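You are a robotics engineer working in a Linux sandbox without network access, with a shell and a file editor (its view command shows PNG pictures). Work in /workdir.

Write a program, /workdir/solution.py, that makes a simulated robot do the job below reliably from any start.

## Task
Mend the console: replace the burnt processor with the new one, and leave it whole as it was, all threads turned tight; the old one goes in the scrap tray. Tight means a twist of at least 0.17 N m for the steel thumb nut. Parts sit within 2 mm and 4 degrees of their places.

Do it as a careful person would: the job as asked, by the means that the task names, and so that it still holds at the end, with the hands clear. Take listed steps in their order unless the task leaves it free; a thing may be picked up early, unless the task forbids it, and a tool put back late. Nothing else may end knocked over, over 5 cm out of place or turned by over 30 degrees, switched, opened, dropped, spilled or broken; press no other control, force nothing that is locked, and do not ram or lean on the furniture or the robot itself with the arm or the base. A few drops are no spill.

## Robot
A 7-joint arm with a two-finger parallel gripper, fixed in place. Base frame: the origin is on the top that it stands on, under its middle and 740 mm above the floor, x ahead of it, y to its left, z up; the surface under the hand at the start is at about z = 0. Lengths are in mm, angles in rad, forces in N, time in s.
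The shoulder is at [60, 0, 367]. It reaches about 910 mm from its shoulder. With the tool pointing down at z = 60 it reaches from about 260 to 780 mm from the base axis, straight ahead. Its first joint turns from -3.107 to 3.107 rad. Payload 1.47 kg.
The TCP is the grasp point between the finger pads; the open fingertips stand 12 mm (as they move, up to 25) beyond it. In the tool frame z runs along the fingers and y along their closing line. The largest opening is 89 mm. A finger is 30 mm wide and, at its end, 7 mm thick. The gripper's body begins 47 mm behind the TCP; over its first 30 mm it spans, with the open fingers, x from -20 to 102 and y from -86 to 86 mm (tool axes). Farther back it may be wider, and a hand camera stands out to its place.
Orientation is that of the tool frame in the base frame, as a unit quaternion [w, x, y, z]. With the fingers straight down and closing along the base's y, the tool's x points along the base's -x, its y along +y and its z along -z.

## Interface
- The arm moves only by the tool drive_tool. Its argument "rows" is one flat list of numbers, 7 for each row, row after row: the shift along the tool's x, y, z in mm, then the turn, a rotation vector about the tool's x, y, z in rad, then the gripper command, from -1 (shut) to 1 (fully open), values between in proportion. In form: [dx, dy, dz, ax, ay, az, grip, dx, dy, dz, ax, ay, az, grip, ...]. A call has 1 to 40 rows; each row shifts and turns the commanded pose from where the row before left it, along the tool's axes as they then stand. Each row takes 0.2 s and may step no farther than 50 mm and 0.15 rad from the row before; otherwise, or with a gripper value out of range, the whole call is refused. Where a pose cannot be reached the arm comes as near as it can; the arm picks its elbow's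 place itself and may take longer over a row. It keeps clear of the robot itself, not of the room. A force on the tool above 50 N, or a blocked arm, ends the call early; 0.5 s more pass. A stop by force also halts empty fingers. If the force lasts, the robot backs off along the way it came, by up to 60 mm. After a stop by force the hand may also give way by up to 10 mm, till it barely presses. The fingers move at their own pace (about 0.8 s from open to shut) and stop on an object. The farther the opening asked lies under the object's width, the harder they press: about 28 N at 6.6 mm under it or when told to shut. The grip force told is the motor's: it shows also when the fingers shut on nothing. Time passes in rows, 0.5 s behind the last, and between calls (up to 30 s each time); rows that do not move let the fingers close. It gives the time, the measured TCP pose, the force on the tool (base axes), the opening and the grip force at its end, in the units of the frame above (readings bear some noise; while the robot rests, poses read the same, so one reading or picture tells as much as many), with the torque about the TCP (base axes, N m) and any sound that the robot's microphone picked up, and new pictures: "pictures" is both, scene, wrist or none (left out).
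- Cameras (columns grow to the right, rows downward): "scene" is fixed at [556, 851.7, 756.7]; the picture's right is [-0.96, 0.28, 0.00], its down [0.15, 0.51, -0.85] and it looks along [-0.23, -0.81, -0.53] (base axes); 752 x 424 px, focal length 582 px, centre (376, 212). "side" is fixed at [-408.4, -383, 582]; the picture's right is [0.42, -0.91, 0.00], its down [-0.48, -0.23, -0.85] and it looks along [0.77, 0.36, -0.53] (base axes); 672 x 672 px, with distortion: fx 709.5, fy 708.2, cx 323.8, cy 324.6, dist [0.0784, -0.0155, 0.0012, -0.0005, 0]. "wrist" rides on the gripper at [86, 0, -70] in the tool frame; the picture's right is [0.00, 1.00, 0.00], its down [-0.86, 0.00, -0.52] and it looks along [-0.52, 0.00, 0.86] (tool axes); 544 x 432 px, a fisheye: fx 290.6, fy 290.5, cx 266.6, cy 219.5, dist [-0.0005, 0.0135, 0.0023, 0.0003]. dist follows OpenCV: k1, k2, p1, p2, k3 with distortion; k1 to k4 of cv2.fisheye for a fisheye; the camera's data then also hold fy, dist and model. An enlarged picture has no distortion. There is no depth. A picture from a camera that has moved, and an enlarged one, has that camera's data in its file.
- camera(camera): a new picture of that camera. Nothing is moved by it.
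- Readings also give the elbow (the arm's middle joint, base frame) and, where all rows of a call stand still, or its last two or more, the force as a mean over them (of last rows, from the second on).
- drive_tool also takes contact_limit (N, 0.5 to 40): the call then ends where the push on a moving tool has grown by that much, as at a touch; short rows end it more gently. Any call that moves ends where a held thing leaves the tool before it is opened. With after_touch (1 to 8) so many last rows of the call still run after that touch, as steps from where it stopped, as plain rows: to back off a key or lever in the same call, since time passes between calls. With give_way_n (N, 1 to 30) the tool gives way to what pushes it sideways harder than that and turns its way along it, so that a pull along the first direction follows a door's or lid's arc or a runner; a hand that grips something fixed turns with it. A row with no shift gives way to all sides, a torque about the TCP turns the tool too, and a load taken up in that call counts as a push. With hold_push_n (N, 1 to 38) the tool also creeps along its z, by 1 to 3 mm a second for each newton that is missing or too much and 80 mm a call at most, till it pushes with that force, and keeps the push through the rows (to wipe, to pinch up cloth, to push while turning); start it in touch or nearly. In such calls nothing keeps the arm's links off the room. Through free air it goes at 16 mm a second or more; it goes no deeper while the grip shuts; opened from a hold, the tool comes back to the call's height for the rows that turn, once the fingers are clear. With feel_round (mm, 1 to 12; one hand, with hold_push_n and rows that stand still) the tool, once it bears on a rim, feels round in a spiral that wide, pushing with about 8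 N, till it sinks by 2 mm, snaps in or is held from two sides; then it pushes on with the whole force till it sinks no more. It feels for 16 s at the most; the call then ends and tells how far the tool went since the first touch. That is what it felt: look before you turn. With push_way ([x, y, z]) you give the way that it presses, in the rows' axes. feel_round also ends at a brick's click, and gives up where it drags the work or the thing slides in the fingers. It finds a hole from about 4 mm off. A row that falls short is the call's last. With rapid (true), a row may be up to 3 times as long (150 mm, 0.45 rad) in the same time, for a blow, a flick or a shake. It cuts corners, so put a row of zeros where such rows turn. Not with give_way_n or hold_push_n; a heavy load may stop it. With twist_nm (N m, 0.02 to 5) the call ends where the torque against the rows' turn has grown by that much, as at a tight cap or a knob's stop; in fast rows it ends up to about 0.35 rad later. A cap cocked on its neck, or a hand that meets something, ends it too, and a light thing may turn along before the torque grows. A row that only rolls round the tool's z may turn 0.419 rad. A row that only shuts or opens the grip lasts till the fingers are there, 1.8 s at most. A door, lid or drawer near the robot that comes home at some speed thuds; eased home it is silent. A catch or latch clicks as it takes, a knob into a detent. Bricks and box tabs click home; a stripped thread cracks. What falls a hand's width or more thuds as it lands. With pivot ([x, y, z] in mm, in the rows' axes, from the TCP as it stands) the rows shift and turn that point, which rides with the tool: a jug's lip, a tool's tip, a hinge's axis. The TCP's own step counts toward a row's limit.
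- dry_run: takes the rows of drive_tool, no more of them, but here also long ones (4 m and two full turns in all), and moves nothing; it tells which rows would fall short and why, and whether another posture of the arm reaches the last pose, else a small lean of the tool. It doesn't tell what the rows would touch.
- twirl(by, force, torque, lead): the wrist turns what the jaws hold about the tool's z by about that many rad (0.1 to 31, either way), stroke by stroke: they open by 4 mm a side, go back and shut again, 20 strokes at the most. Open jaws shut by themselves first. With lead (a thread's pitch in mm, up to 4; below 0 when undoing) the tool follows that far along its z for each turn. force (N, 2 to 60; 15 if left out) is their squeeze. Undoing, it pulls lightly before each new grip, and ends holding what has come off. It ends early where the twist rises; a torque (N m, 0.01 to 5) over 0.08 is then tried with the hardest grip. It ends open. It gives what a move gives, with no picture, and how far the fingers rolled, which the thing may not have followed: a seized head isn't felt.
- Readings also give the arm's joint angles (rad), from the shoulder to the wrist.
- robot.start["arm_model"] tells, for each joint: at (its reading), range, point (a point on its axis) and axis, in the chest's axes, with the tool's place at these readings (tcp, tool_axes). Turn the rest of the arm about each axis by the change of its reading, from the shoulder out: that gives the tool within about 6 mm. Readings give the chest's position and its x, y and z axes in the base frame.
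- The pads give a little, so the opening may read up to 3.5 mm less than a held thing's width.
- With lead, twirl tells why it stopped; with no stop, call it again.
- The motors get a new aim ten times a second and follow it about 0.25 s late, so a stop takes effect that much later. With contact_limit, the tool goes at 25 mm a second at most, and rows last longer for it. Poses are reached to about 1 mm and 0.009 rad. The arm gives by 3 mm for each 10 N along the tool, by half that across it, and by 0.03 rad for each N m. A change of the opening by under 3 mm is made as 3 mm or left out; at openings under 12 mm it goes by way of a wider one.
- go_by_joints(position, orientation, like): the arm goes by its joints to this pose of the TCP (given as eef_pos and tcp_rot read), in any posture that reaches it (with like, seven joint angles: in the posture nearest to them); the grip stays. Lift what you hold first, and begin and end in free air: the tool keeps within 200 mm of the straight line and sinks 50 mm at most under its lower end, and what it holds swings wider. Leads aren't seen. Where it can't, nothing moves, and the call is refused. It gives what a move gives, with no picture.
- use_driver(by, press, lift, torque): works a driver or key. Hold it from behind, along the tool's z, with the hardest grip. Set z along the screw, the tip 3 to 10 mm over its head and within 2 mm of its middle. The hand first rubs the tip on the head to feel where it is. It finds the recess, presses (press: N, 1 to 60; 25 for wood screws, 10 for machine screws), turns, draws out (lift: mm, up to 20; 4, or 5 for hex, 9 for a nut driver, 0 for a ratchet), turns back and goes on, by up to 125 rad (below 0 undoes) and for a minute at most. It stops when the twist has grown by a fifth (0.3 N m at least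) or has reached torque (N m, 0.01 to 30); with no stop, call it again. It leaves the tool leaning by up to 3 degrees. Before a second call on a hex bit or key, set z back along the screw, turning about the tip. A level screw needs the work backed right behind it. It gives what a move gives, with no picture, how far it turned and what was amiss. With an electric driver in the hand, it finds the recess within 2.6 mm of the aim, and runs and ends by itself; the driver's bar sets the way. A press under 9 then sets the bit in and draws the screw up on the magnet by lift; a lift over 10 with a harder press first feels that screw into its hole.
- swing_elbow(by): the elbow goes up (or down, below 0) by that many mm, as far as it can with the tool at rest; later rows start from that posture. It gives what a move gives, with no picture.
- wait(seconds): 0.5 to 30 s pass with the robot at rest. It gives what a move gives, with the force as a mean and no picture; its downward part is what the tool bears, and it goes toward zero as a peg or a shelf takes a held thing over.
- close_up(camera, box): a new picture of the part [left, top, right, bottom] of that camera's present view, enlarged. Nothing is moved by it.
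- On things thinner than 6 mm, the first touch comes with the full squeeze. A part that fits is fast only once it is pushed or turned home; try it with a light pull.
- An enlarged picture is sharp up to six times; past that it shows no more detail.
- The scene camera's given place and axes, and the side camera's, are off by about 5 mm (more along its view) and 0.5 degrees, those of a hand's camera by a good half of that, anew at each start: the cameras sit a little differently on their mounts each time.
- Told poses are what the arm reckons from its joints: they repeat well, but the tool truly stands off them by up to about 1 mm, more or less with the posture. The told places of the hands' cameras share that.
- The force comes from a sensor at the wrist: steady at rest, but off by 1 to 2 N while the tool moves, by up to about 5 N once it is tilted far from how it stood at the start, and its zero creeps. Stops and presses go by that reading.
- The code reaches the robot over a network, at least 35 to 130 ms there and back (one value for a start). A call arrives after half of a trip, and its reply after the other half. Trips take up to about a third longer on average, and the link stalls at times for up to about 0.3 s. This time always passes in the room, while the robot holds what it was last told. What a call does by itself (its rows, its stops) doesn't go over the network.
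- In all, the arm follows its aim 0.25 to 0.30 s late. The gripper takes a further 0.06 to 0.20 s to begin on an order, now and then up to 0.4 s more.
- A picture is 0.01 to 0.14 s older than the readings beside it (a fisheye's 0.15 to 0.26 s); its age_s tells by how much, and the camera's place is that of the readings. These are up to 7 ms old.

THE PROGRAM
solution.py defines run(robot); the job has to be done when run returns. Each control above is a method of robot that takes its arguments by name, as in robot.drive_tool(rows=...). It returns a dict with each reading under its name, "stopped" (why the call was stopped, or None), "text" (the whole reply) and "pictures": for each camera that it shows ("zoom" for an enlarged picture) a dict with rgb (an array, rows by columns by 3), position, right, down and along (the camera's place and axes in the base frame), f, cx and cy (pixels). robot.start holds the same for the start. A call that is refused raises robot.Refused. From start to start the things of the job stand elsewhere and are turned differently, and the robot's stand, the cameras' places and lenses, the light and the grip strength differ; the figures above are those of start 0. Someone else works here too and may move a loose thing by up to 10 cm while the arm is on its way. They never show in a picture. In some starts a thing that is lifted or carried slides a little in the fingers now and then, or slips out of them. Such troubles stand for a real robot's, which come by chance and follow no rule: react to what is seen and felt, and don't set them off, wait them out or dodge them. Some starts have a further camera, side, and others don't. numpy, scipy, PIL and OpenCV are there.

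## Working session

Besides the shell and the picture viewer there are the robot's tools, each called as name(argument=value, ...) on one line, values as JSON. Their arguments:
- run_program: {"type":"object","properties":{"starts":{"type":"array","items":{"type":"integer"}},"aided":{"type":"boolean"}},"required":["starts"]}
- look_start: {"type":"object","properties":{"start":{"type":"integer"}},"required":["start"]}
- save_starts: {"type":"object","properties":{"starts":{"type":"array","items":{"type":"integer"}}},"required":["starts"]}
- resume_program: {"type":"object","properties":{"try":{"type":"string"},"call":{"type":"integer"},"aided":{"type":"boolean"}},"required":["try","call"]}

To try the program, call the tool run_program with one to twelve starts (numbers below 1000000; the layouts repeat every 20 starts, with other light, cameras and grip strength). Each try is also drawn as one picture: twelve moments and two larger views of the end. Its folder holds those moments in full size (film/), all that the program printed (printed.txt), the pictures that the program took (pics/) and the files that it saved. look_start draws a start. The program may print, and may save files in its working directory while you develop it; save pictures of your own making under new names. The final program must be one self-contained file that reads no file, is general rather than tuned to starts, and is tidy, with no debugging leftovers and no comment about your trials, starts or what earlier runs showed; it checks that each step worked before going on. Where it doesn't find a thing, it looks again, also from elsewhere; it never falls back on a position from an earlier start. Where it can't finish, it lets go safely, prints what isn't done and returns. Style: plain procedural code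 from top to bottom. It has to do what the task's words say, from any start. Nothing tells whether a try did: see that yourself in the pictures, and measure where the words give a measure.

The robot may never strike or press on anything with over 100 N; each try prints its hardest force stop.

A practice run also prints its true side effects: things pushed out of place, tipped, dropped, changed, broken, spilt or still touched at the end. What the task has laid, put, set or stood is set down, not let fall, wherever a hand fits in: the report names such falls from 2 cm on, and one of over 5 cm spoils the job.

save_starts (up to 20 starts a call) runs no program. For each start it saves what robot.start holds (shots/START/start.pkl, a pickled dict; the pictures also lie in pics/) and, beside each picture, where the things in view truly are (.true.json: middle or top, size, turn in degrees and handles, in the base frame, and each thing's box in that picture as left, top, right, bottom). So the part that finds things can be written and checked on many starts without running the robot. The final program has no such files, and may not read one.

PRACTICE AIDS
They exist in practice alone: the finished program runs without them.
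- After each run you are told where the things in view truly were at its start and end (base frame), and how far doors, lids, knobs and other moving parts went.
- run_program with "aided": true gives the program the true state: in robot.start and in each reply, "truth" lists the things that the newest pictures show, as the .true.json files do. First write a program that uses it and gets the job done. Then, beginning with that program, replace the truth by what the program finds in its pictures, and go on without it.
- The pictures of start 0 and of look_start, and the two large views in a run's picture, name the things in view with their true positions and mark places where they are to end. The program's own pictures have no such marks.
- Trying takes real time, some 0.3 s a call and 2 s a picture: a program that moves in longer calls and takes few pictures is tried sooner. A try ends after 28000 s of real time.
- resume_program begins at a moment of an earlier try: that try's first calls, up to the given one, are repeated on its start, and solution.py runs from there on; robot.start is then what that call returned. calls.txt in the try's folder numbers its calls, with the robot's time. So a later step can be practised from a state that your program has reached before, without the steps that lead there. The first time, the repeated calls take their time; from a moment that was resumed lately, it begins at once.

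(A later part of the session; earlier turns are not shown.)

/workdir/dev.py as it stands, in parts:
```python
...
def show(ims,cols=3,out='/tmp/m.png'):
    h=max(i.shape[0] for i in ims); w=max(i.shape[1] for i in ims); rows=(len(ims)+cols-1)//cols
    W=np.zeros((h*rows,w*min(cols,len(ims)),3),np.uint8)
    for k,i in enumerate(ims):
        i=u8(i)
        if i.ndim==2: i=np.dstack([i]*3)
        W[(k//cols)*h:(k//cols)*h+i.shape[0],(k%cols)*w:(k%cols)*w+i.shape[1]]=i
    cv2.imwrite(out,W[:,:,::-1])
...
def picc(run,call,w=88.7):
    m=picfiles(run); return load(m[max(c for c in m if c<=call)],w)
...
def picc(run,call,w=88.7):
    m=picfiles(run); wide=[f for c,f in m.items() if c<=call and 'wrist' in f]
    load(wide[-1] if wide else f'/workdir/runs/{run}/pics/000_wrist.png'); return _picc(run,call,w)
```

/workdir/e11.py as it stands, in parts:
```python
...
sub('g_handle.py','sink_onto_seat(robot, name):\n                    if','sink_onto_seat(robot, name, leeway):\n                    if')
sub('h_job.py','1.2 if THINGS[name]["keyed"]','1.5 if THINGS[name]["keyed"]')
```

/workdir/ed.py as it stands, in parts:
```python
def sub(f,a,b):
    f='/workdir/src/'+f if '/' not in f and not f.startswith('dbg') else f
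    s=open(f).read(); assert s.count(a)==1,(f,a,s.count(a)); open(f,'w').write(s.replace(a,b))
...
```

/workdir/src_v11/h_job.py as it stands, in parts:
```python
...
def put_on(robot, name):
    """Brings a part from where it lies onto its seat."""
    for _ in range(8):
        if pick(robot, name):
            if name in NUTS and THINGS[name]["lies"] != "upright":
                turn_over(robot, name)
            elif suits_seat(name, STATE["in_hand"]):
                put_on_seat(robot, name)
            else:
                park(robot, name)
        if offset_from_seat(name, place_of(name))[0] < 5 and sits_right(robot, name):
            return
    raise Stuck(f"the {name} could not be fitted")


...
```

```bash
cd /workdir && cat > t_a.py <<'E'
exec(open('dev.py').read())
a=[picc('044_start122',c)['rgb'] for c in (442,467,475,484,490,499)]
show(a,3)
E
python3 t_a.py; tail -45 runs/044_start138/log.txt | cut -c1-200
```

```text
 473  738.9 .< pick heat sink = False 
 473  738.9 .> pick heat sink
 475  743.0 ....! go_by_joints {} [78.3, 359.4, 380.0] w65.6 F[0.1, 0.0, 1.6] j[ 0. -0.] 
 478  746.6 ....< sight heat sink P(74.6,308.4,0.0 y83.0 t0.0) = P(80.6,321.8,0.0 y95.2 t0.0) q[0.23, 0.95, 0.95, 0.95]
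 478  746.6 ...< locate heat sink = P(80.6,321.8,0.0 y95.2 t0.0) q[0.23, 0.95, 0.95, 0.95] T[81.0, 322.0, 19.0]y-84.0t0
 488  762.1 ...< line_up H(80.6,321.8,49.0 h95.2 l0.0) = None err [ 0.23  0.19 -0.41] [-0. -0. -4.]
 489  764.4 ..< reach_for heat sink = P(80.6,321.8,0.0 y95.2 t0.0) H(80.4,322.0,24.6 h94.9 l-0.0) j3 0.0
 492  767.2 ...< measure_held [2 2 0.20] = True [-0.7   0.34 24.52] [ 2. -3.  4.] w52.0 q[0.9]
 493  768.7 ...< lower -10.00 6 = True H(80.8,321.6,33.6 h95.3 l-0.0) F[-0.1, -0.5, 0.2] [307.44 -19.89 0.10]
 498  774.5 ....DROP heat sink at [81.2, 321.4, 96.4] local [240. 193.] w0.0 T[71.0, 321.0, 19.0]y-80.0t0
 498  774.5 ...< lower -106.40 6 = False H(80.6,322.0,96.4 h95.3 l-0.0) F[-0.5, -0.1, 1.3] [307.87 42.91 0.10]
 500  778.9 ...< lower -43.70 6 = True H(81.0,322.4,140.6 h95.3 l-0.0) F[0.3, -0.2, 1.4] 
 500  778.9 ..< lift heat sink P(80.6,321.8,0.0 y95.2 t0.0) = False 
 500  778.9 .< pick heat sink = False 
 500  778.9 .> pick heat sink
 503  781.5 ....< sight heat sink P(80.6,321.8,0.0 y95.2 t0.0) = P(71.3,321.1,0.0 y100.0 t0.0) q[0.27, 0.95, 0.95, 0.95]
 503  781.5 ...< locate heat sink = P(71.3,321.1,0.0 y100.0 t0.0) q[0.27, 0.95, 0.95, 0.95] T[71.0, 321.0, 19.0]y-80.0t0
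 511  794.5 ...< line_up H(71.3,321.1,49.0 h100.0 l0.0) = None err [0.   0.2  0.19] [ 0.  0. -0.]
 512  796.5 ..< reach_for heat sink = P(71.3,321.1,0.0 y100.0 t0.0) H(71.4,321.8,24.2 h100.0 l0.0) j3 0.0
 515  799.3 ...< measure_held [2 2 0.20] = True [-0.56  0.08 24.06] [ 1. -4.  7.] w52.0 q[0.9]
 516  800.6 ...< lower -10.00 6 = True H(71.4,320.9,33.4 h100.0 l-0.2) F[-0.2, -0.1, 0.0] [313.02 -19.63 0.18]
 517  805.6 ...< lower -106.60 6 = True H(71.4,320.9,139.7 h100.0 l0.0) F[-0.1, -0.1, 0.2] [313.07 86.67 0.18]
 517  805.6 ..< lift heat sink P(71.3,321.1,0.0 y100.0 t0.0) = True 
 517  805.6 .< pick heat sink = True 
 517  805.6 .> put_on_seat heat sink
 518  807.8 ..! drive_tool {} [207.2, 238.8, 139.5] w57.6 F[-0.2, -0.1, 1.4] j[-0.2 -0.6] heard: thud
 522  810.6 ..DROP heat sink at [207.0, 239.3, 139.4] local [159.  67.] w0.0 T[259.0, 257.0, 19.0]y-101.0t150
 524  813.4 ..< lower -0.70 6 = True H(206.3,239.8,140.3 h95.5 l-0.1) F[-0.1, -0.1, 1.5] 
 524  813.4 .< put_on_seat heat sink = None 
 524  813.4 .> pick heat sink
 527  815.7 ....< sight heat sink P(206.5,239.3,0.0 y95.1 t0.0) = None q[0.03, 0.24, 0.05, 0.02]
 529  817.7 ....< spot_in heat sink = None 
 529  817.7 ....> search heat sink
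 532  823.3 .....< spot_in heat sink = None 
 534  827.9 .....< find_fallen heat sink [206.5, 239.3, 0.0] = None q[0.22, 0.27, 0.22, 0.2] T[259.0, 257.0, 19.0]y-101.0t150
 537  847.6 .....< spot_in heat sink = None 
 539  851.4 .....< find_fallen heat sink [206.5, 239.3, 0.0] = None q[0.14, 0.24, 0.21, 0.2] T[259.0, 257.0, 19.0]y-101.0t150
 542  871.6 .....< spot_in heat sink = None 
 545  880.0 .....< spot_in heat sink = None 
 548  888.8 .....< spot_in heat sink = None 
 551  898.2 .....< spot_in heat sink = None 
 554  907.9 .....< spot_in heat sink = None 
 557  915.1 .....< spot_in heat sink = None 
 557  915.1 > withdraw 
 558  919.5 < withdraw  = None 
```

View /tmp/m.png

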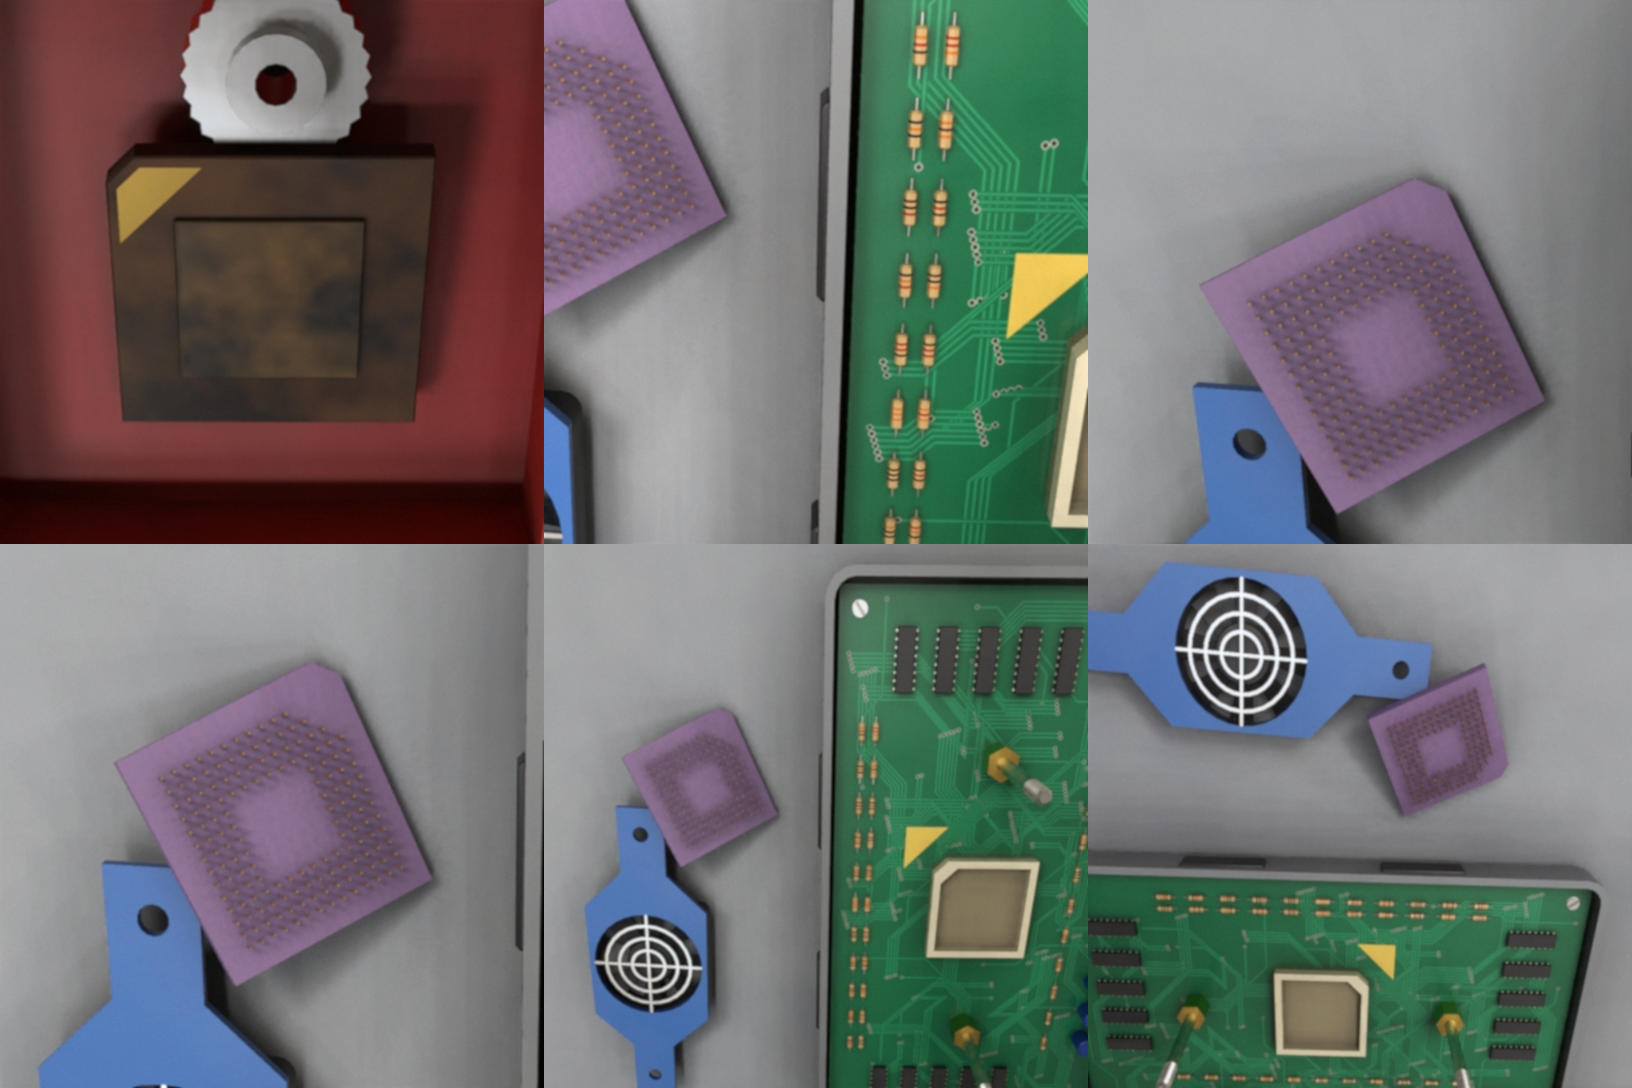

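```bash
cd /workdir && python3 - <<'E'
import sys; sys.path.insert(0,'/workdir')
from ed import sub
sub('h_job.py','''    """Brings a part from where it lies onto its seat."""
    for _ in range(8):''','''    """Brings a part from where it lies onto its seat."""
    for _ in range(12):''')
E
python3 build.py && wc -l solution.py && awk 'length>120' solution.py | wc -l && grep -nE "truth|_log|open\(|pickle|imwrite|debug" solution.py; python3 -m pyflakes solution.py 2>/dev/null; python3 -c "import ast;ast.parse(open('solution.py').read());print('ok')"; cp -r src src_v12; cp solution.py final_v12.py
```

```text
1619 lines
1618 solution.py
0
ok
```

run_program(starts=[236,237,238,239,240,241,242,243,244,245,246,247])

```text
start 236: the program ran to its end; ended at 1258 s after 888 calls; force stops 0; side effects: none; picture: runs/045_start236/film.png
truly, at the start (base frame, mm): new processor middle [451.0, 157.0, 15.0], turned -135.0 degrees; heat sink middle [392.0, -66.0, 47.0], turned -135.0 degrees; cooling fan middle [392.0, -66.0, 62.0], turned -135.0 degrees; steel thumb nut middle [431.0, -27.0, 76.0], turned -135.0 degrees; steel thumb nut middle [352.0, -106.0, 76.0], turned -135.0 degrees; scrap tray top [240.0, -208.0, 4.0], turned 53.0 degrees; leaflet middle [546.0, -232.0, 133.0], turned -141.0 degrees; open console middle [402.0, -76.0, 42.0], turned -135.0 degrees; scrap tray middle [240.0, -208.0, 11.0], turned -127.0 degrees; memory card middle [167.0, -353.0, 37.0], turned -135.0 degrees
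truly, at the end (base frame, mm): new processor middle [391.0, -66.0, 24.0], turned -135.0 degrees; heat sink middle [391.0, -66.0, 47.0], turned -135.0 degrees; cooling fan middle [391.0, -66.0, 62.0], turned -135.0 degrees; steel thumb nut middle [430.0, -26.0, 76.0], turned 83.0 degrees; steel thumb nut middle [351.0, -106.0, 76.0], turned -3.0 degrees; burnt processor middle [237.0, -210.0, 9.0], turned 143.0 degrees; scrap tray top [239.0, -209.0, 4.0], turned 53.0 degrees; scrap tray middle [239.0, -209.0, 11.0], turned -127.0 degrees; memory card middle [167.0, -353.0, 37.0], turned -135.0 degrees; sound card middle [136.0, -385.0, 37.0], turned -135.0 degrees; open console middle [400.0, -76.0, 42.0], turned -135.0 degrees; video card middle [19.0, -318.0, 37.0], turned -135.0 degrees; processor card middle [104.0, -417.0, 37.0], turned -135.0 degrees; leaflet middle [546.0, -232.0, 133.0], turned -141.0 degrees
The console is mended, and the burnt processor is in the scrap tray.

start 237: the program ran to its end; ended at 1460 s after 968 calls; force stops 0; side effects: none; picture: runs/045_start237/film.png
truly, at the start (base frame, mm): new processor middle [451.0, 157.0, 15.0], turned -135.0 degrees; heat sink middle [392.0, -67.0, 47.0], turned -135.0 degrees; cooling fan middle [392.0, -67.0, 62.0], turned -135.0 degrees; steel thumb nut middle [431.0, -27.0, 76.0], turned -135.0 degrees; steel thumb nut middle [352.0, -106.0, 76.0], turned -135.0 degrees; scrap tray top [197.0, -147.0, 4.0], turned 51.0 degrees; leaflet middle [538.0, -264.0, 133.0], turned -138.0 degrees; open console middle [402.0, -76.0, 42.0], turned -135.0 degrees; scrap tray middle [197.0, -147.0, 11.0], turned -129.0 degrees
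truly, at the end (base frame, mm): new processor middle [391.0, -66.0, 24.0], turned -135.0 degrees; heat sink middle [391.0, -67.0, 47.0], turned -135.0 degrees; cooling fan middle [392.0, -66.0, 62.0], turned -135.0 degrees; steel thumb nut middle [430.0, -26.0, 76.0], turned 82.0 degrees; steel thumb nut middle [351.0, -106.0, 76.0], turned -31.0 degrees; burnt processor middle [196.0, -147.0, 9.0], turned 141.0 degrees; scrap tray top [197.0, -147.0, 4.0], turned 51.0 degrees; scrap tray middle [197.0, -147.0, 11.0], turned -129.0 degrees; memory card middle [167.0, -353.0, 37.0], turned -135.0 degrees; sound card middle [136.0, -385.0, 37.0], turned -135.0 degrees; open console middle [401.0, -76.0, 42.0], turned -135.0 degrees; video card middle [19.0, -318.0, 37.0], turned -135.0 degrees; processor card middle [104.0, -417.0, 37.0], turned -135.0 degrees; leaflet middle [538.0, -264.0, 133.0], turned -138.0 degrees
The heat sink is no longer in the fingers and has to be found again.
The console is mended, and the burnt processor is in the scrap tray.

start 238: the program ran to its end; ended at 1441 s after 918 calls; force stops 0; side effects: none; picture: runs/045_start238/film.png
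truly, at the start (base frame, mm): new processor middle [158.0, 280.0, 15.0], turned -90.0 degrees; heat sink middle [274.0, 80.0, 47.0], turned -90.0 degrees; cooling fan middle [274.0, 80.0, 62.0], turned -90.0 degrees; steel thumb nut middle [274.0, 136.0, 76.0], turned -90.0 degrees; steel thumb nut middle [274.0, 24.0, 76.0], turned -90.0 degrees; scrap tray top [318.0, -165.0, 4.0], turned 86.0 degrees; leaflet middle [524.0, 117.0, 133.0], turned -90.0 degrees; open console middle [288.0, 80.0, 42.0], turned -90.0 degrees; scrap tray middle [318.0, -165.0, 11.0], turned -94.0 degrees; memory card middle [318.0, -281.0, 37.0], turned -90.0 degrees
truly, at the end (base frame, mm): new processor middle [272.0, 80.0, 24.0], turned -90.0 degrees; heat sink middle [272.0, 79.0, 47.0], turned -90.0 degrees; cooling fan middle [272.0, 80.0, 62.0], turned -91.0 degrees; steel thumb nut middle [272.0, 136.0, 76.0], turned 106.0 degrees; steel thumb nut middle [271.0, 24.0, 76.0], turned 98.0 degrees; burnt processor middle [319.0, -165.0, 9.0], turned 175.0 degrees; scrap tray top [318.0, -165.0, 4.0], turned 86.0 degrees; memory card middle [318.0, -281.0, 37.0], turned -90.0 degrees; scrap tray middle [318.0, -165.0, 11.0], turned -94.0 degrees; sound card middle [318.0, -326.0, 37.0], turned -90.0 degrees; processor card middle [318.0, -371.0, 37.0], turned -90.0 degrees; video card middle [188.0, -361.0, 37.0], turned -90.0 degrees; open console middle [285.0, 80.0, 42.0], turned -90.0 degrees; leaflet middle [524.0, 117.0, 133.0], turned -90.0 degrees
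The console is mended, and the burnt processor is in the scrap tray.

start 239: the program ran to its end; ended at 1313 s after 896 calls; force stops 0; side effects: none; picture: runs/045_start239/film.png
truly, at the start (base frame, mm): new processor middle [380.0, 157.0, 15.0], turned -135.0 degrees; heat sink middle [321.0, -67.0, 47.0], turned -135.0 degrees; cooling fan middle [321.0, -67.0, 62.0], turned -135.0 degrees; steel thumb nut middle [361.0, -27.0, 76.0], turned -135.0 degrees; steel thumb nut middle [281.0, -106.0, 76.0], turned -135.0 degrees; burnt processor middle [321.0, -67.0, 24.0], turned -135.0 degrees; scrap tray top [234.0, -296.0, 4.0], turned 51.0 degrees; open console middle [331.0, -76.0, 42.0], turned -135.0 degrees; red patch lead middle [549.0, 254.0, 3.0]; red plug middle [615.0, 165.0, 6.0], turned 45.0 degrees; red plug middle [639.0, 189.0, 6.0], turned 45.0 degrees; blue patch lead middle [598.0, 303.0, 3.0]
truly, at the end (base frame, mm): new processor middle [319.0, -65.0, 24.0], turned -135.0 degrees; heat sink middle [319.0, -66.0, 47.0], turned -135.0 degrees; cooling fan middle [320.0, -66.0, 62.0], turned -135.0 degrees; steel thumb nut middle [358.0, -26.0, 76.0], turned 44.0 degrees; steel thumb nut middle [279.0, -105.0, 76.0], turned 18.0 degrees; burnt processor middle [234.0, -295.0, 9.0], turned 140.0 degrees; scrap tray top [234.0, -296.0, 4.0], turned 51.0 degrees; scrap tray middle [234.0, -296.0, 11.0], turned -129.0 degrees; memory card middle [97.0, -353.0, 37.0], turned -135.0 degrees; sound card middle [65.0, -385.0, 37.0], turned -135.0 degrees; processor card middle [33.0, -417.0, 37.0], turned -135.0 degrees; open console middle [329.0, -75.0, 42.0], turned -135.0 degrees; video card middle [-52.0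, -318.0, 37.0], turned -135.0 degrees; leaflet middle [545.0, -207.0, 133.0], turned -135.0 degrees
The console is mended, and the burnt processor is in the scrap tray.

start 240: the program ran to its end; ended at 1387 s after 922 calls; force stops 0; side effects: none; picture: runs/045_start240/film.png
truly, at the start (base frame, mm): new processor middle [380.0, 86.0, 15.0], turned -135.0 degrees; heat sink middle [321.0, -137.0, 47.0], turned -135.0 degrees; cooling fan middle [321.0, -137.0, 62.0], turned -135.0 degrees; steel thumb nut middle [361.0, -98.0, 76.0], turned -135.0 degrees; steel thumb nut middle [281.0, -177.0, 76.0], turned -135.0 degrees; scrap tray top [137.0, -309.0, 4.0], turned 47.0 degrees; red patch lead middle [549.0, 183.0, 3.0]; red plug middle [614.0, 94.0, 6.0], turned 45.0 degrees; red plug middle [639.0, 118.0, 6.0], turned 45.0 degrees; blue plug middle [664.0, 143.0, 6.0], turned 45.0 degrees; blue patch lead middle [598.0, 233.0, 3.0]; open console middle [331.0, -147.0, 42.0], turned -135.0 degrees; blue plug middle [688.0, 167.0, 6.0], turned 45.0 degrees; leaflet middle [489.0, -317.0, 133.0], turned -133.0 degrees; yellow plug middle [632.0, 365.0, 6.0], turned -45.0 degrees
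truly, at the end (base frame, mm): new processor middle [320.0, -136.0, 24.0], turned -134.0 degrees; heat sink middle [319.0, -136.0, 47.0], turned -135.0 degrees; cooling fan middle [320.0, -136.0, 62.0], turned -135.0 degrees; steel thumb nut middle [358.0, -96.0, 76.0], turned 92.0 degrees; steel thumb nut middle [280.0, -175.0, 76.0], turned 42.0 degrees; burnt processor middle [135.0, -310.0, 9.0], turned 138.0 degrees; scrap tray top [137.0, -309.0, 4.0], turned 47.0 degrees; scrap tray middle [137.0, -309.0, 11.0], turned -133.0 degrees; memory card middle [97.0, -424.0, 37.0], turned -135.0 degrees; sound card middle [65.0, -456.0, 37.0], turned -135.0 degrees; video card middle [-52.0, -388.0, 37.0], turned -135.0 degrees; processor card middle [33.0, -487.0, 37.0], turned -135.0 degrees; open console middle [329.0, -145.0, 42.0], turned -135.0 degrees; leaflet middle [489.0, -317.0, 133.0], turned -133.0 degrees; guide comb middle [-175.0, -532.0, 18.0], turned -135.0 degrees
The console is mended, and the burnt processor is in the scrap tray.

start 241: the program ran to its end; ended at 1232 s after 877 calls; force stops 0; side effects: none; picture: runs/045_start241/film.png
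truly, at the start (base frame, mm): new processor middle [730.0, -208.0, 15.0], turned -180.0 degrees; heat sink middle [530.0, -324.0, 47.0], turned 180.0 degrees; cooling fan middle [530.0, -324.0, 62.0], turned -180.0 degrees; steel thumb nut middle [586.0, -324.0, 76.0], turned -180.0 degrees; steel thumb nut middle [474.0, -324.0, 76.0], turned -180.0 degrees; scrap tray top [315.0, -254.0, 4.0], turned 32.0 degrees; memory card middle [169.0, -368.0, 37.0], turned -180.0 degrees; scrap tray middle [315.0, -254.0, 11.0], turned -148.0 degrees; sound card middle [124.0, -368.0, 37.0], turned -180.0 degrees; video card middle [89.0, -238.0, 37.0], turned -180.0 degrees; processor card middle [79.0, -368.0, 37.0], turned -180.0 degrees; open console middle [530.0, -338.0, 42.0], turned -180.0 degrees
truly, at the end (base frame, mm): new processor middle [530.0, -324.0, 24.0], turned 180.0 degrees; heat sink middle [530.0, -323.0, 47.0], turned -180.0 degrees; cooling fan middle [530.0, -324.0, 62.0], turned -180.0 degrees; steel thumb nut middle [586.0, -323.0, 76.0], turned 22.0 degrees; steel thumb nut middle [474.0, -323.0, 76.0], turned -23.0 degrees; burnt processor middle [316.0, -253.0, 9.0], turned 122.0 degrees; scrap tray top [316.0, -255.0, 4.0], turned 32.0 degrees; scrap tray middle [316.0, -255.0, 11.0], turned -148.0 degrees; memory card middle [169.0, -368.0, 37.0], turned -180.0 degrees; sound card middle [124.0, -368.0, 37.0], turned -180.0 degrees; video card middle [89.0, -238.0, 37.0], turned -180.0 degrees; open console middle [530.0, -337.0, 42.0], turned -180.0 degrees; processor card middle [79.0, -368.0, 37.0], turned -180.0 degrees
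The console is mended, and the burnt processor is in the scrap tray.

start 242: the program ran to its end; ended at 1224 s after 865 calls; force stops 0; side effects: none; picture: runs/045_start242/film.png
truly, at the start (base frame, mm): new processor middle [208.0, 630.0, 15.0], turned -90.0 degrees; heat sink middle [324.0, 430.0, 47.0], turned -90.0 degrees; cooling fan middle [324.0, 430.0, 62.0], turned -90.0 degrees; steel thumb nut middle [324.0, 486.0, 76.0], turned -90.0 degrees; steel thumb nut middle [324.0, 374.0, 76.0], turned -90.0 degrees; burnt processor middle [324.0, 430.0, 24.0], turned -90.0 degrees; scrap tray top [452.0, 194.0, 4.0], turned 92.0 degrees; open console middle [338.0, 430.0, 42.0], turned -90.0 degrees; memory card middle [368.0, 69.0, 37.0], turned -90.0 degrees; scrap tray middle [452.0, 194.0, 11.0], turned -88.0 degrees; video card middle [238.0, -11.0, 37.0], turned -90.0 degrees; sound card middle [368.0, 24.0, 37.0], turned -90.0 degrees; leaflet middle [553.0, 476.0, 133.0], turned -95.0 degrees; processor card middle [368.0, -21.0, 37.0], turned -90.0 degrees
truly, at the end (base frame, mm): new processor middle [324.0, 430.0, 24.0], turned -90.0 degrees; heat sink middle [324.0, 430.0, 47.0], turned -90.0 degrees; cooling fan middle [324.0, 430.0, 62.0], turned -90.0 degrees; steel thumb nut middle [324.0, 486.0, 76.0], turned 128.0 degrees; steel thumb nut middle [324.0, 374.0, 76.0], turned 103.0 degrees; burnt processor middle [452.0, 193.0, 9.0], turned -88.0 degrees; scrap tray top [452.0, 194.0, 4.0], turned 92.0 degrees; scrap tray middle [452.0, 194.0, 11.0], turned -88.0 degrees; memory card middle [368.0, 69.0, 37.0], turned -90.0 degrees; sound card middle [368.0, 24.0, 37.0], turned -90.0 degrees;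 processor card middle [368.0, -21.0, 37.0], turned -90.0 degrees; leaflet middle [553.0, 476.0, 133.0], turned -95.0 degrees; open console middle [338.0, 430.0, 42.0], turned -90.0 degrees; video card middle [238.0, -11.0, 37.0], turned -90.0 degrees
The console is mended, and the burnt processor is in the scrap tray.

start 243: the program ran to its end; ended at 1294 s after 878 calls; force stops 0; side effects: none; picture: runs/045_start243/film.png
truly, at the start (base frame, mm): new processor middle [416.0, 122.0, 15.0], turned -135.0 degrees; heat sink middle [356.0, -102.0, 47.0], turned -135.0 degrees; cooling fan middle [356.0, -102.0, 62.0], turned -135.0 degrees; steel thumb nut middle [396.0, -62.0, 76.0], turned -135.0 degrees; steel thumb nut middle [317.0, -141.0, 76.0], turned -135.0 degrees; scrap tray top [226.0, -249.0, 4.0], turned 17.0 degrees; open console middle [366.0, -112.0, 42.0], turned -135.0 degrees; leaflet middle [522.0, -288.0, 133.0], turned -134.0 degrees; red plug middle [650.0, 129.0, 6.0], turned 45.0 degrees; red plug middle [674.0, 153.0, 6.0], turned 45.0 degrees; red patch lead middle [585.0, 219.0, 3.0]; blue plug middle [699.0, 179.0, 6.0], turned 45.0 degrees; scrap tray middle [226.0, -249.0, 11.0], turned -163.0 degrees; blue patch lead middle [634.0, 268.0, 3.0]; blue plug middle [723.0, 203.0, 6.0], turned 45.0 degrees
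truly, at the end (base frame, mm): new processor middle [356.0, -101.0, 24.0], turned -135.0 degrees; heat sink middle [356.0, -101.0, 47.0], turned -135.0 degrees; cooling fan middle [356.0, -101.0, 62.0], turned -135.0 degrees; steel thumb nut middle [395.0, -61.0, 76.0], turned 26.0 degrees; steel thumb nut middle [316.0, -140.0, 76.0], turned 15.0 degrees; burnt processor middle [224.0, -249.0, 9.0], turned -163.0 degrees; scrap tray top [226.0, -250.0, 4.0], turned 17.0 degrees; scrap tray middle [226.0, -250.0, 11.0], turned -163.0 degrees; memory card middle [132.0, -388.0, 37.0], turned -135.0 degrees; sound card middle [100.0, -420.0, 37.0], turned -135.0 degrees; open console middle [365.0, -111.0, 42.0], turned -135.0 degrees; processor card middle [68.0, -452.0, 37.0], turned -135.0 degrees; leaflet middle [522.0, -288.0, 133.0], turned -134.0 degrees; video card middle [-17.0, -353.0, 37.0], turned -135.0 degrees
The console is mended, and the burnt processor is in the scrap tray.

start 244: the program ran to its end; ended at 1254 s after 880 calls; force stops 0; side effects: none; picture: runs/045_start244/film.png
truly, at the start (base frame, mm): new processor middle [663.0, 369.0, 15.0], turned -135.0 degrees; heat sink middle [604.0, 146.0, 47.0], turned -135.0 degrees; cooling fan middle [604.0, 146.0, 62.0], turned -135.0 degrees; steel thumb nut middle [644.0, 185.0, 76.0], turned -135.0 degrees; steel thumb nut middle [564.0, 106.0, 76.0], turned -135.0 degrees; scrap tray top [460.0, 38.0, 4.0], turned 42.0 degrees; memory card middle [380.0, -141.0, 37.0], turned -135.0 degrees; sound card middle [348.0, -173.0, 37.0], turned -135.0 degrees; processor card middle [316.0, -205.0, 37.0], turned -135.0 degrees; leaflet middle [704.0, -106.0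, 133.0], turned -134.0 degrees; scrap tray middle [460.0, 38.0, 11.0], turned -138.0 degrees; video card middle [231.0, -106.0, 37.0], turned -135.0 degrees; open console middle [614.0, 136.0, 42.0], turned -135.0 degrees; leaflet middle [330.0, -486.0, 133.0], turned -135.0 degrees
truly, at the end (base frame, mm): new processor middle [604.0, 145.0, 24.0], turned -135.0 degrees; heat sink middle [604.0, 145.0, 47.0], turned -135.0 degrees; cooling fan middle [604.0, 145.0, 62.0], turned -135.0 degrees; steel thumb nut middle [643.0, 185.0, 76.0], turned 88.0 degrees; steel thumb nut middle [564.0, 106.0, 76.0], turned 18.0 degrees; burnt processor middle [459.0, 38.0, 9.0], turned -137.0 degrees; scrap tray top [460.0, 38.0, 4.0], turned 42.0 degrees; scrap tray middle [460.0, 38.0, 11.0], turned -138.0 degrees; memory card middle [380.0, -141.0, 37.0], turned -135.0 degrees; open console middle [613.0, 135.0, 42.0], turned -135.0 degrees; sound card middle [348.0, -173.0, 37.0], turned -135.0 degrees; leaflet middle [704.0, -106.0, 133.0], turned -134.0 degrees; video card middle [231.0, -106.0, 37.0], turned -135.0 degrees; processor card middle [316.0, -205.0, 37.0], turned -135.0 degrees
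The console is mended, and the burnt processor is in the scrap tray.

start 245: the program ran to its end; ended at 1300 s after 902 calls; force stops 0; side effects: none; picture: runs/045_start245/film.png
truly, at the start (base frame, mm): new processor middle [380.0, 86.0, 15.0], turned -135.0 degrees; heat sink middle [321.0, -137.0, 47.0], turned -135.0 degrees; cooling fan middle [321.0, -137.0, 62.0], turned -135.0 degrees; steel thumb nut middle [361.0, -98.0, 76.0], turned -135.0 degrees; steel thumb nut middle [281.0, -177.0, 76.0], turned -135.0 degrees; scrap tray top [137.0, -253.0, 4.0], turned 41.0 degrees; red patch lead middle [549.0, 183.0, 3.0]; blue patch lead middle [598.0, 233.0, 3.0]; red plug middle [614.0, 94.0, 6.0], turned 45.0 degrees; red plug middle [639.0, 118.0, 6.0], turned 45.0 degrees; blue plug middle [664.0, 143.0, 6.0], turned 45.0 degrees; blue plug middle [688.0, 167.0, 6.0], turned 45.0 degrees; yellow plug middle [632.0, 365.0, 6.0], turned -45.0 degrees; yellow plug middle [608.0, 389.0, 6.0], turned -45.0 degrees
truly, at the end (base frame, mm): new processor middle [320.0, -136.0, 24.0], turned -135.0 degrees; heat sink middle [321.0, -136.0, 47.0], turned -135.0 degrees; cooling fan middle [321.0, -136.0, 62.0], turned -135.0 degrees; steel thumb nut middle [360.0, -97.0, 76.0], turned 60.0 degrees; steel thumb nut middle [280.0, -176.0, 76.0], turned 57.0 degrees; burnt processor middle [136.0, -253.0, 9.0], turned 130.0 degrees; scrap tray top [137.0, -253.0, 4.0], turned 41.0 degrees; scrap tray middle [137.0, -253.0, 11.0], turned -139.0 degrees; memory card middle [97.0, -424.0, 37.0], turned -135.0 degrees; sound card middle [65.0, -456.0, 37.0], turned -135.0 degrees; video card middle [-52.0, -388.0, 37.0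], turned -135.0 degrees; open console middle [330.0, -146.0, 42.0], turned -135.0 degrees; processor card middle [33.0, -487.0, 37.0], turned -135.0 degrees; leaflet middle [508.0, -277.0, 133.0], turned -129.0 degrees
The console is mended, and the burnt processor is in the scrap tray.

start 246: the program ran to its end; ended at 1581 s after 1105 calls; force stops 0; side effects: none; picture: runs/045_start246/film.png
truly, at the start (base frame, mm): new processor middle [734.0, 440.0, 15.0], turned -135.0 degrees; heat sink middle [675.0, 216.0, 47.0], turned -135.0 degrees; cooling fan middle [675.0, 216.0, 62.0], turned -135.0 degrees; steel thumb nut middle [714.0, 256.0, 76.0], turned -135.0 degrees; steel thumb nut middle [635.0, 177.0, 76.0], turned -135.0 degrees; scrap tray top [453.0, 108.0, 4.0], turned 49.0 degrees; scrap tray middle [453.0, 108.0, 11.0], turned -131.0 degrees; video card middle [302.0, -35.0, 37.0], turned -135.0 degrees; memory card middle [450.0, -70.0, 37.0], turned -135.0 degrees; open console middle [685.0, 206.0, 42.0], turned -135.0 degrees; sound card middle [418.0, -102.0, 37.0], turned -135.0 degrees
truly, at the end (base frame, mm): new processor middle [675.0, 217.0, 24.0], turned -135.0 degrees; heat sink middle [675.0, 217.0, 47.0], turned -135.0 degrees; cooling fan middle [675.0, 216.0, 62.0], turned -135.0 degrees; steel thumb nut middle [714.0, 256.0, 76.0], turned 69.0 degrees; steel thumb nut middle [635.0, 177.0, 76.0], turned 21.0 degrees; burnt processor middle [451.0, 109.0, 9.0], turned -130.0 degrees; scrap tray top [453.0, 108.0, 4.0], turned 49.0 degrees; scrap tray middle [453.0, 108.0, 11.0], turned -131.0 degrees; memory card middle [450.0, -70.0, 37.0], turned -135.0 degrees; video card middle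 [302.0, -35.0, 37.0], turned -135.0 degrees; sound card middle [418.0, -102.0, 37.0], turned -135.0 degrees; processor card middle [387.0, -134.0, 37.0], turned -135.0 degrees; open console middle [684.0, 207.0, 42.0], turned -135.0 degrees; leaflet middle [773.0, 9.0, 133.0], turned -133.0 degrees
The new processor is no longer in the fingers and has to be found again.
The console is mended, and the burnt processor is in the scrap tray.

start 247: the program ran to its end; ended at 1210 s after 863 calls; force stops 0; side effects: none; picture: runs/045_start247/film.png
truly, at the start (base frame, mm): new processor middle [208.0, 630.0, 15.0], turned -90.0 degrees; heat sink middle [324.0, 430.0, 47.0], turned -90.0 degrees; cooling fan middle [324.0, 430.0, 62.0], turned -90.0 degrees; steel thumb nut middle [324.0, 486.0, 76.0], turned -90.0 degrees; steel thumb nut middle [324.0, 374.0, 76.0], turned -90.0 degrees; scrap tray top [297.0, 210.0, 4.0], turned 66.0 degrees; open console middle [338.0, 430.0, 42.0], turned -90.0 degrees; leaflet middle [535.0, 340.0, 133.0], turned -90.0 degrees; scrap tray middle [297.0, 210.0, 11.0], turned -114.0 degrees; memory card middle [368.0, 69.0, 37.0], turned -90.0 degrees; sound card middle [368.0, 24.0, 37.0], turned -90.0 degrees; video card middle [238.0, -11.0, 37.0], turned -90.0 degrees; processor card middle [368.0, -21.0, 37.0], turned -90.0 degrees
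truly, at the end (base frame, mm): new processor middle [324.0, 430.0, 24.0], turned -90.0 degrees; heat sink middle [324.0, 430.0, 47.0], turned -90.0 degrees; cooling fan middle [324.0, 430.0, 62.0], turned -90.0 degrees; steel thumb nut middle [323.0, 486.0, 76.0], turned 132.0 degrees; steel thumb nut middle [323.0, 374.0, 76.0], turned 62.0 degrees; burnt processor middle [297.0, 208.0, 9.0], turned -113.0 degrees; scrap tray top [297.0, 210.0, 4.0], turned 66.0 degrees; scrap tray middle [297.0, 210.0, 11.0], turned -114.0 degrees; memory card middle [368.0, 69.0, 37.0], turned -90.0 degrees; sound card middle [368.0, 24.0, 37.0], turned -90.0 degrees; video card middle [238.0, -11.0, 37.0], turned -90.0 degrees; leaflet middle [535.0, 340.0, 133.0], turned -90.0 degrees; processor card middle [368.0, -21.0, 37.0], turned -90.0 degrees; open console middle [337.0, 430.0, 42.0], turned -90.0 degrees
The console is mended, and the burnt processor is in the scrap tray.
```

View /workdir/runs/045_start246/film.png

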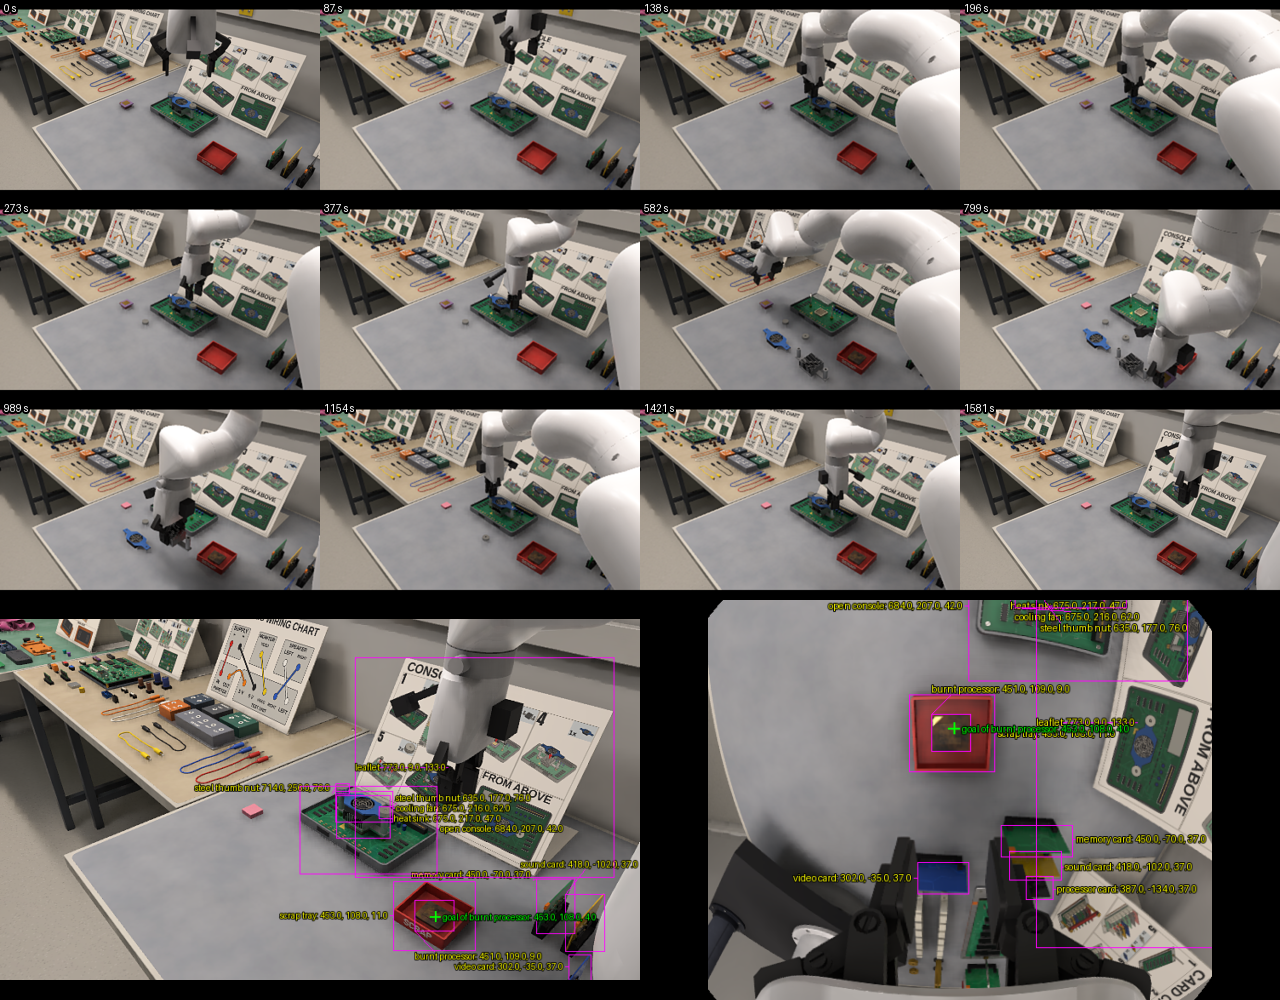

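View /workdir/runs/045_start237/film.png

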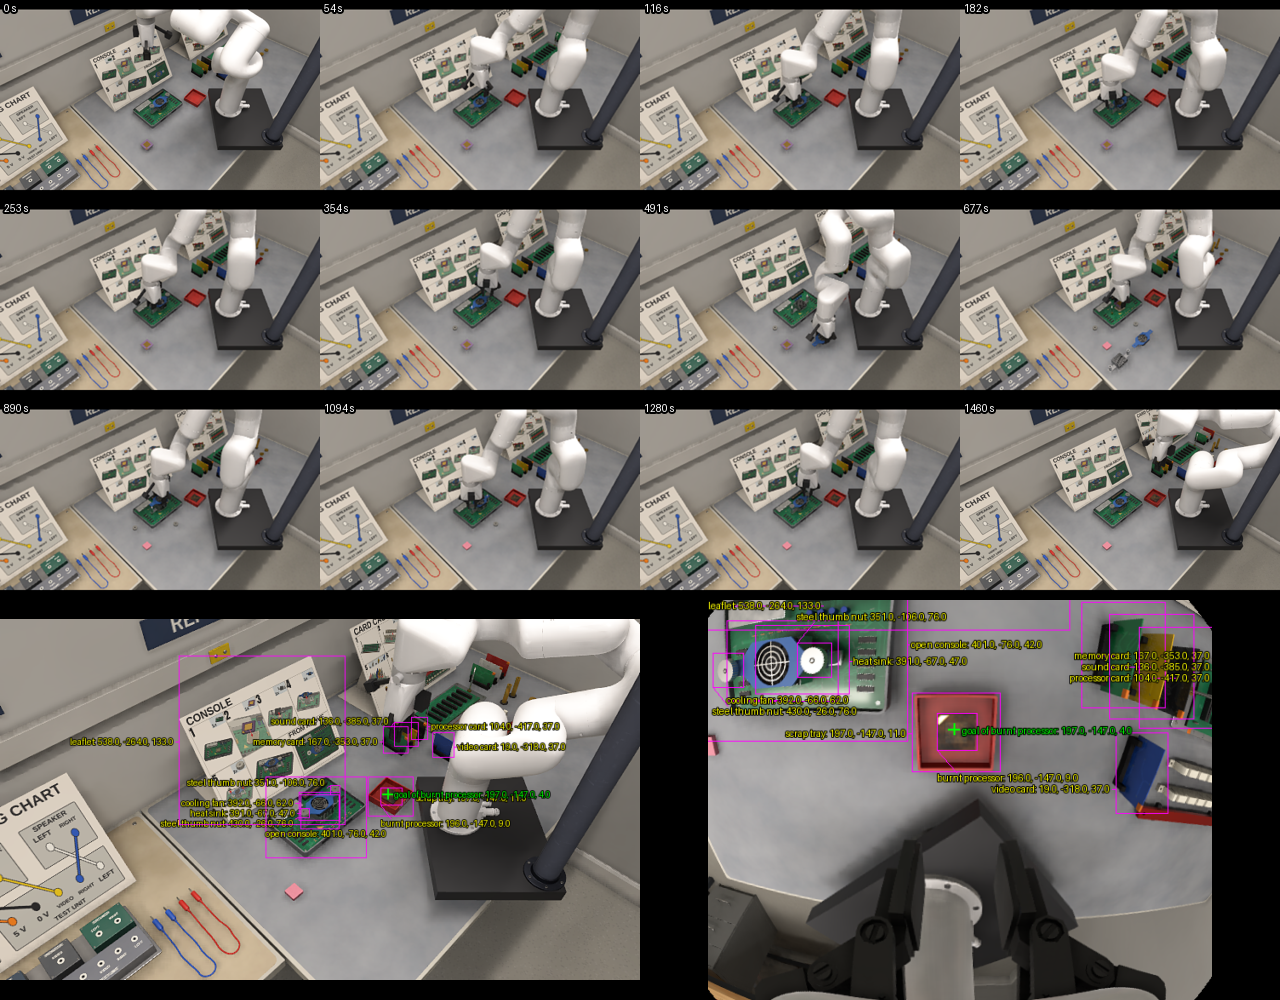

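```bash
cd /workdir && cmp solution.py runs/045_start246/solution.py && cmp solution.py final_v12.py && echo same; grep -nE "^(import|from) " solution.py; grep -niE "trial|earlier run|start [0-9]|truth|open\(" solution.py
```

```text
same
6:from contextlib import suppress
7:from itertools import permutations, product
9:import cv2
10:import numpy as np
11:from scipy.spatial.transform import Rotation
```

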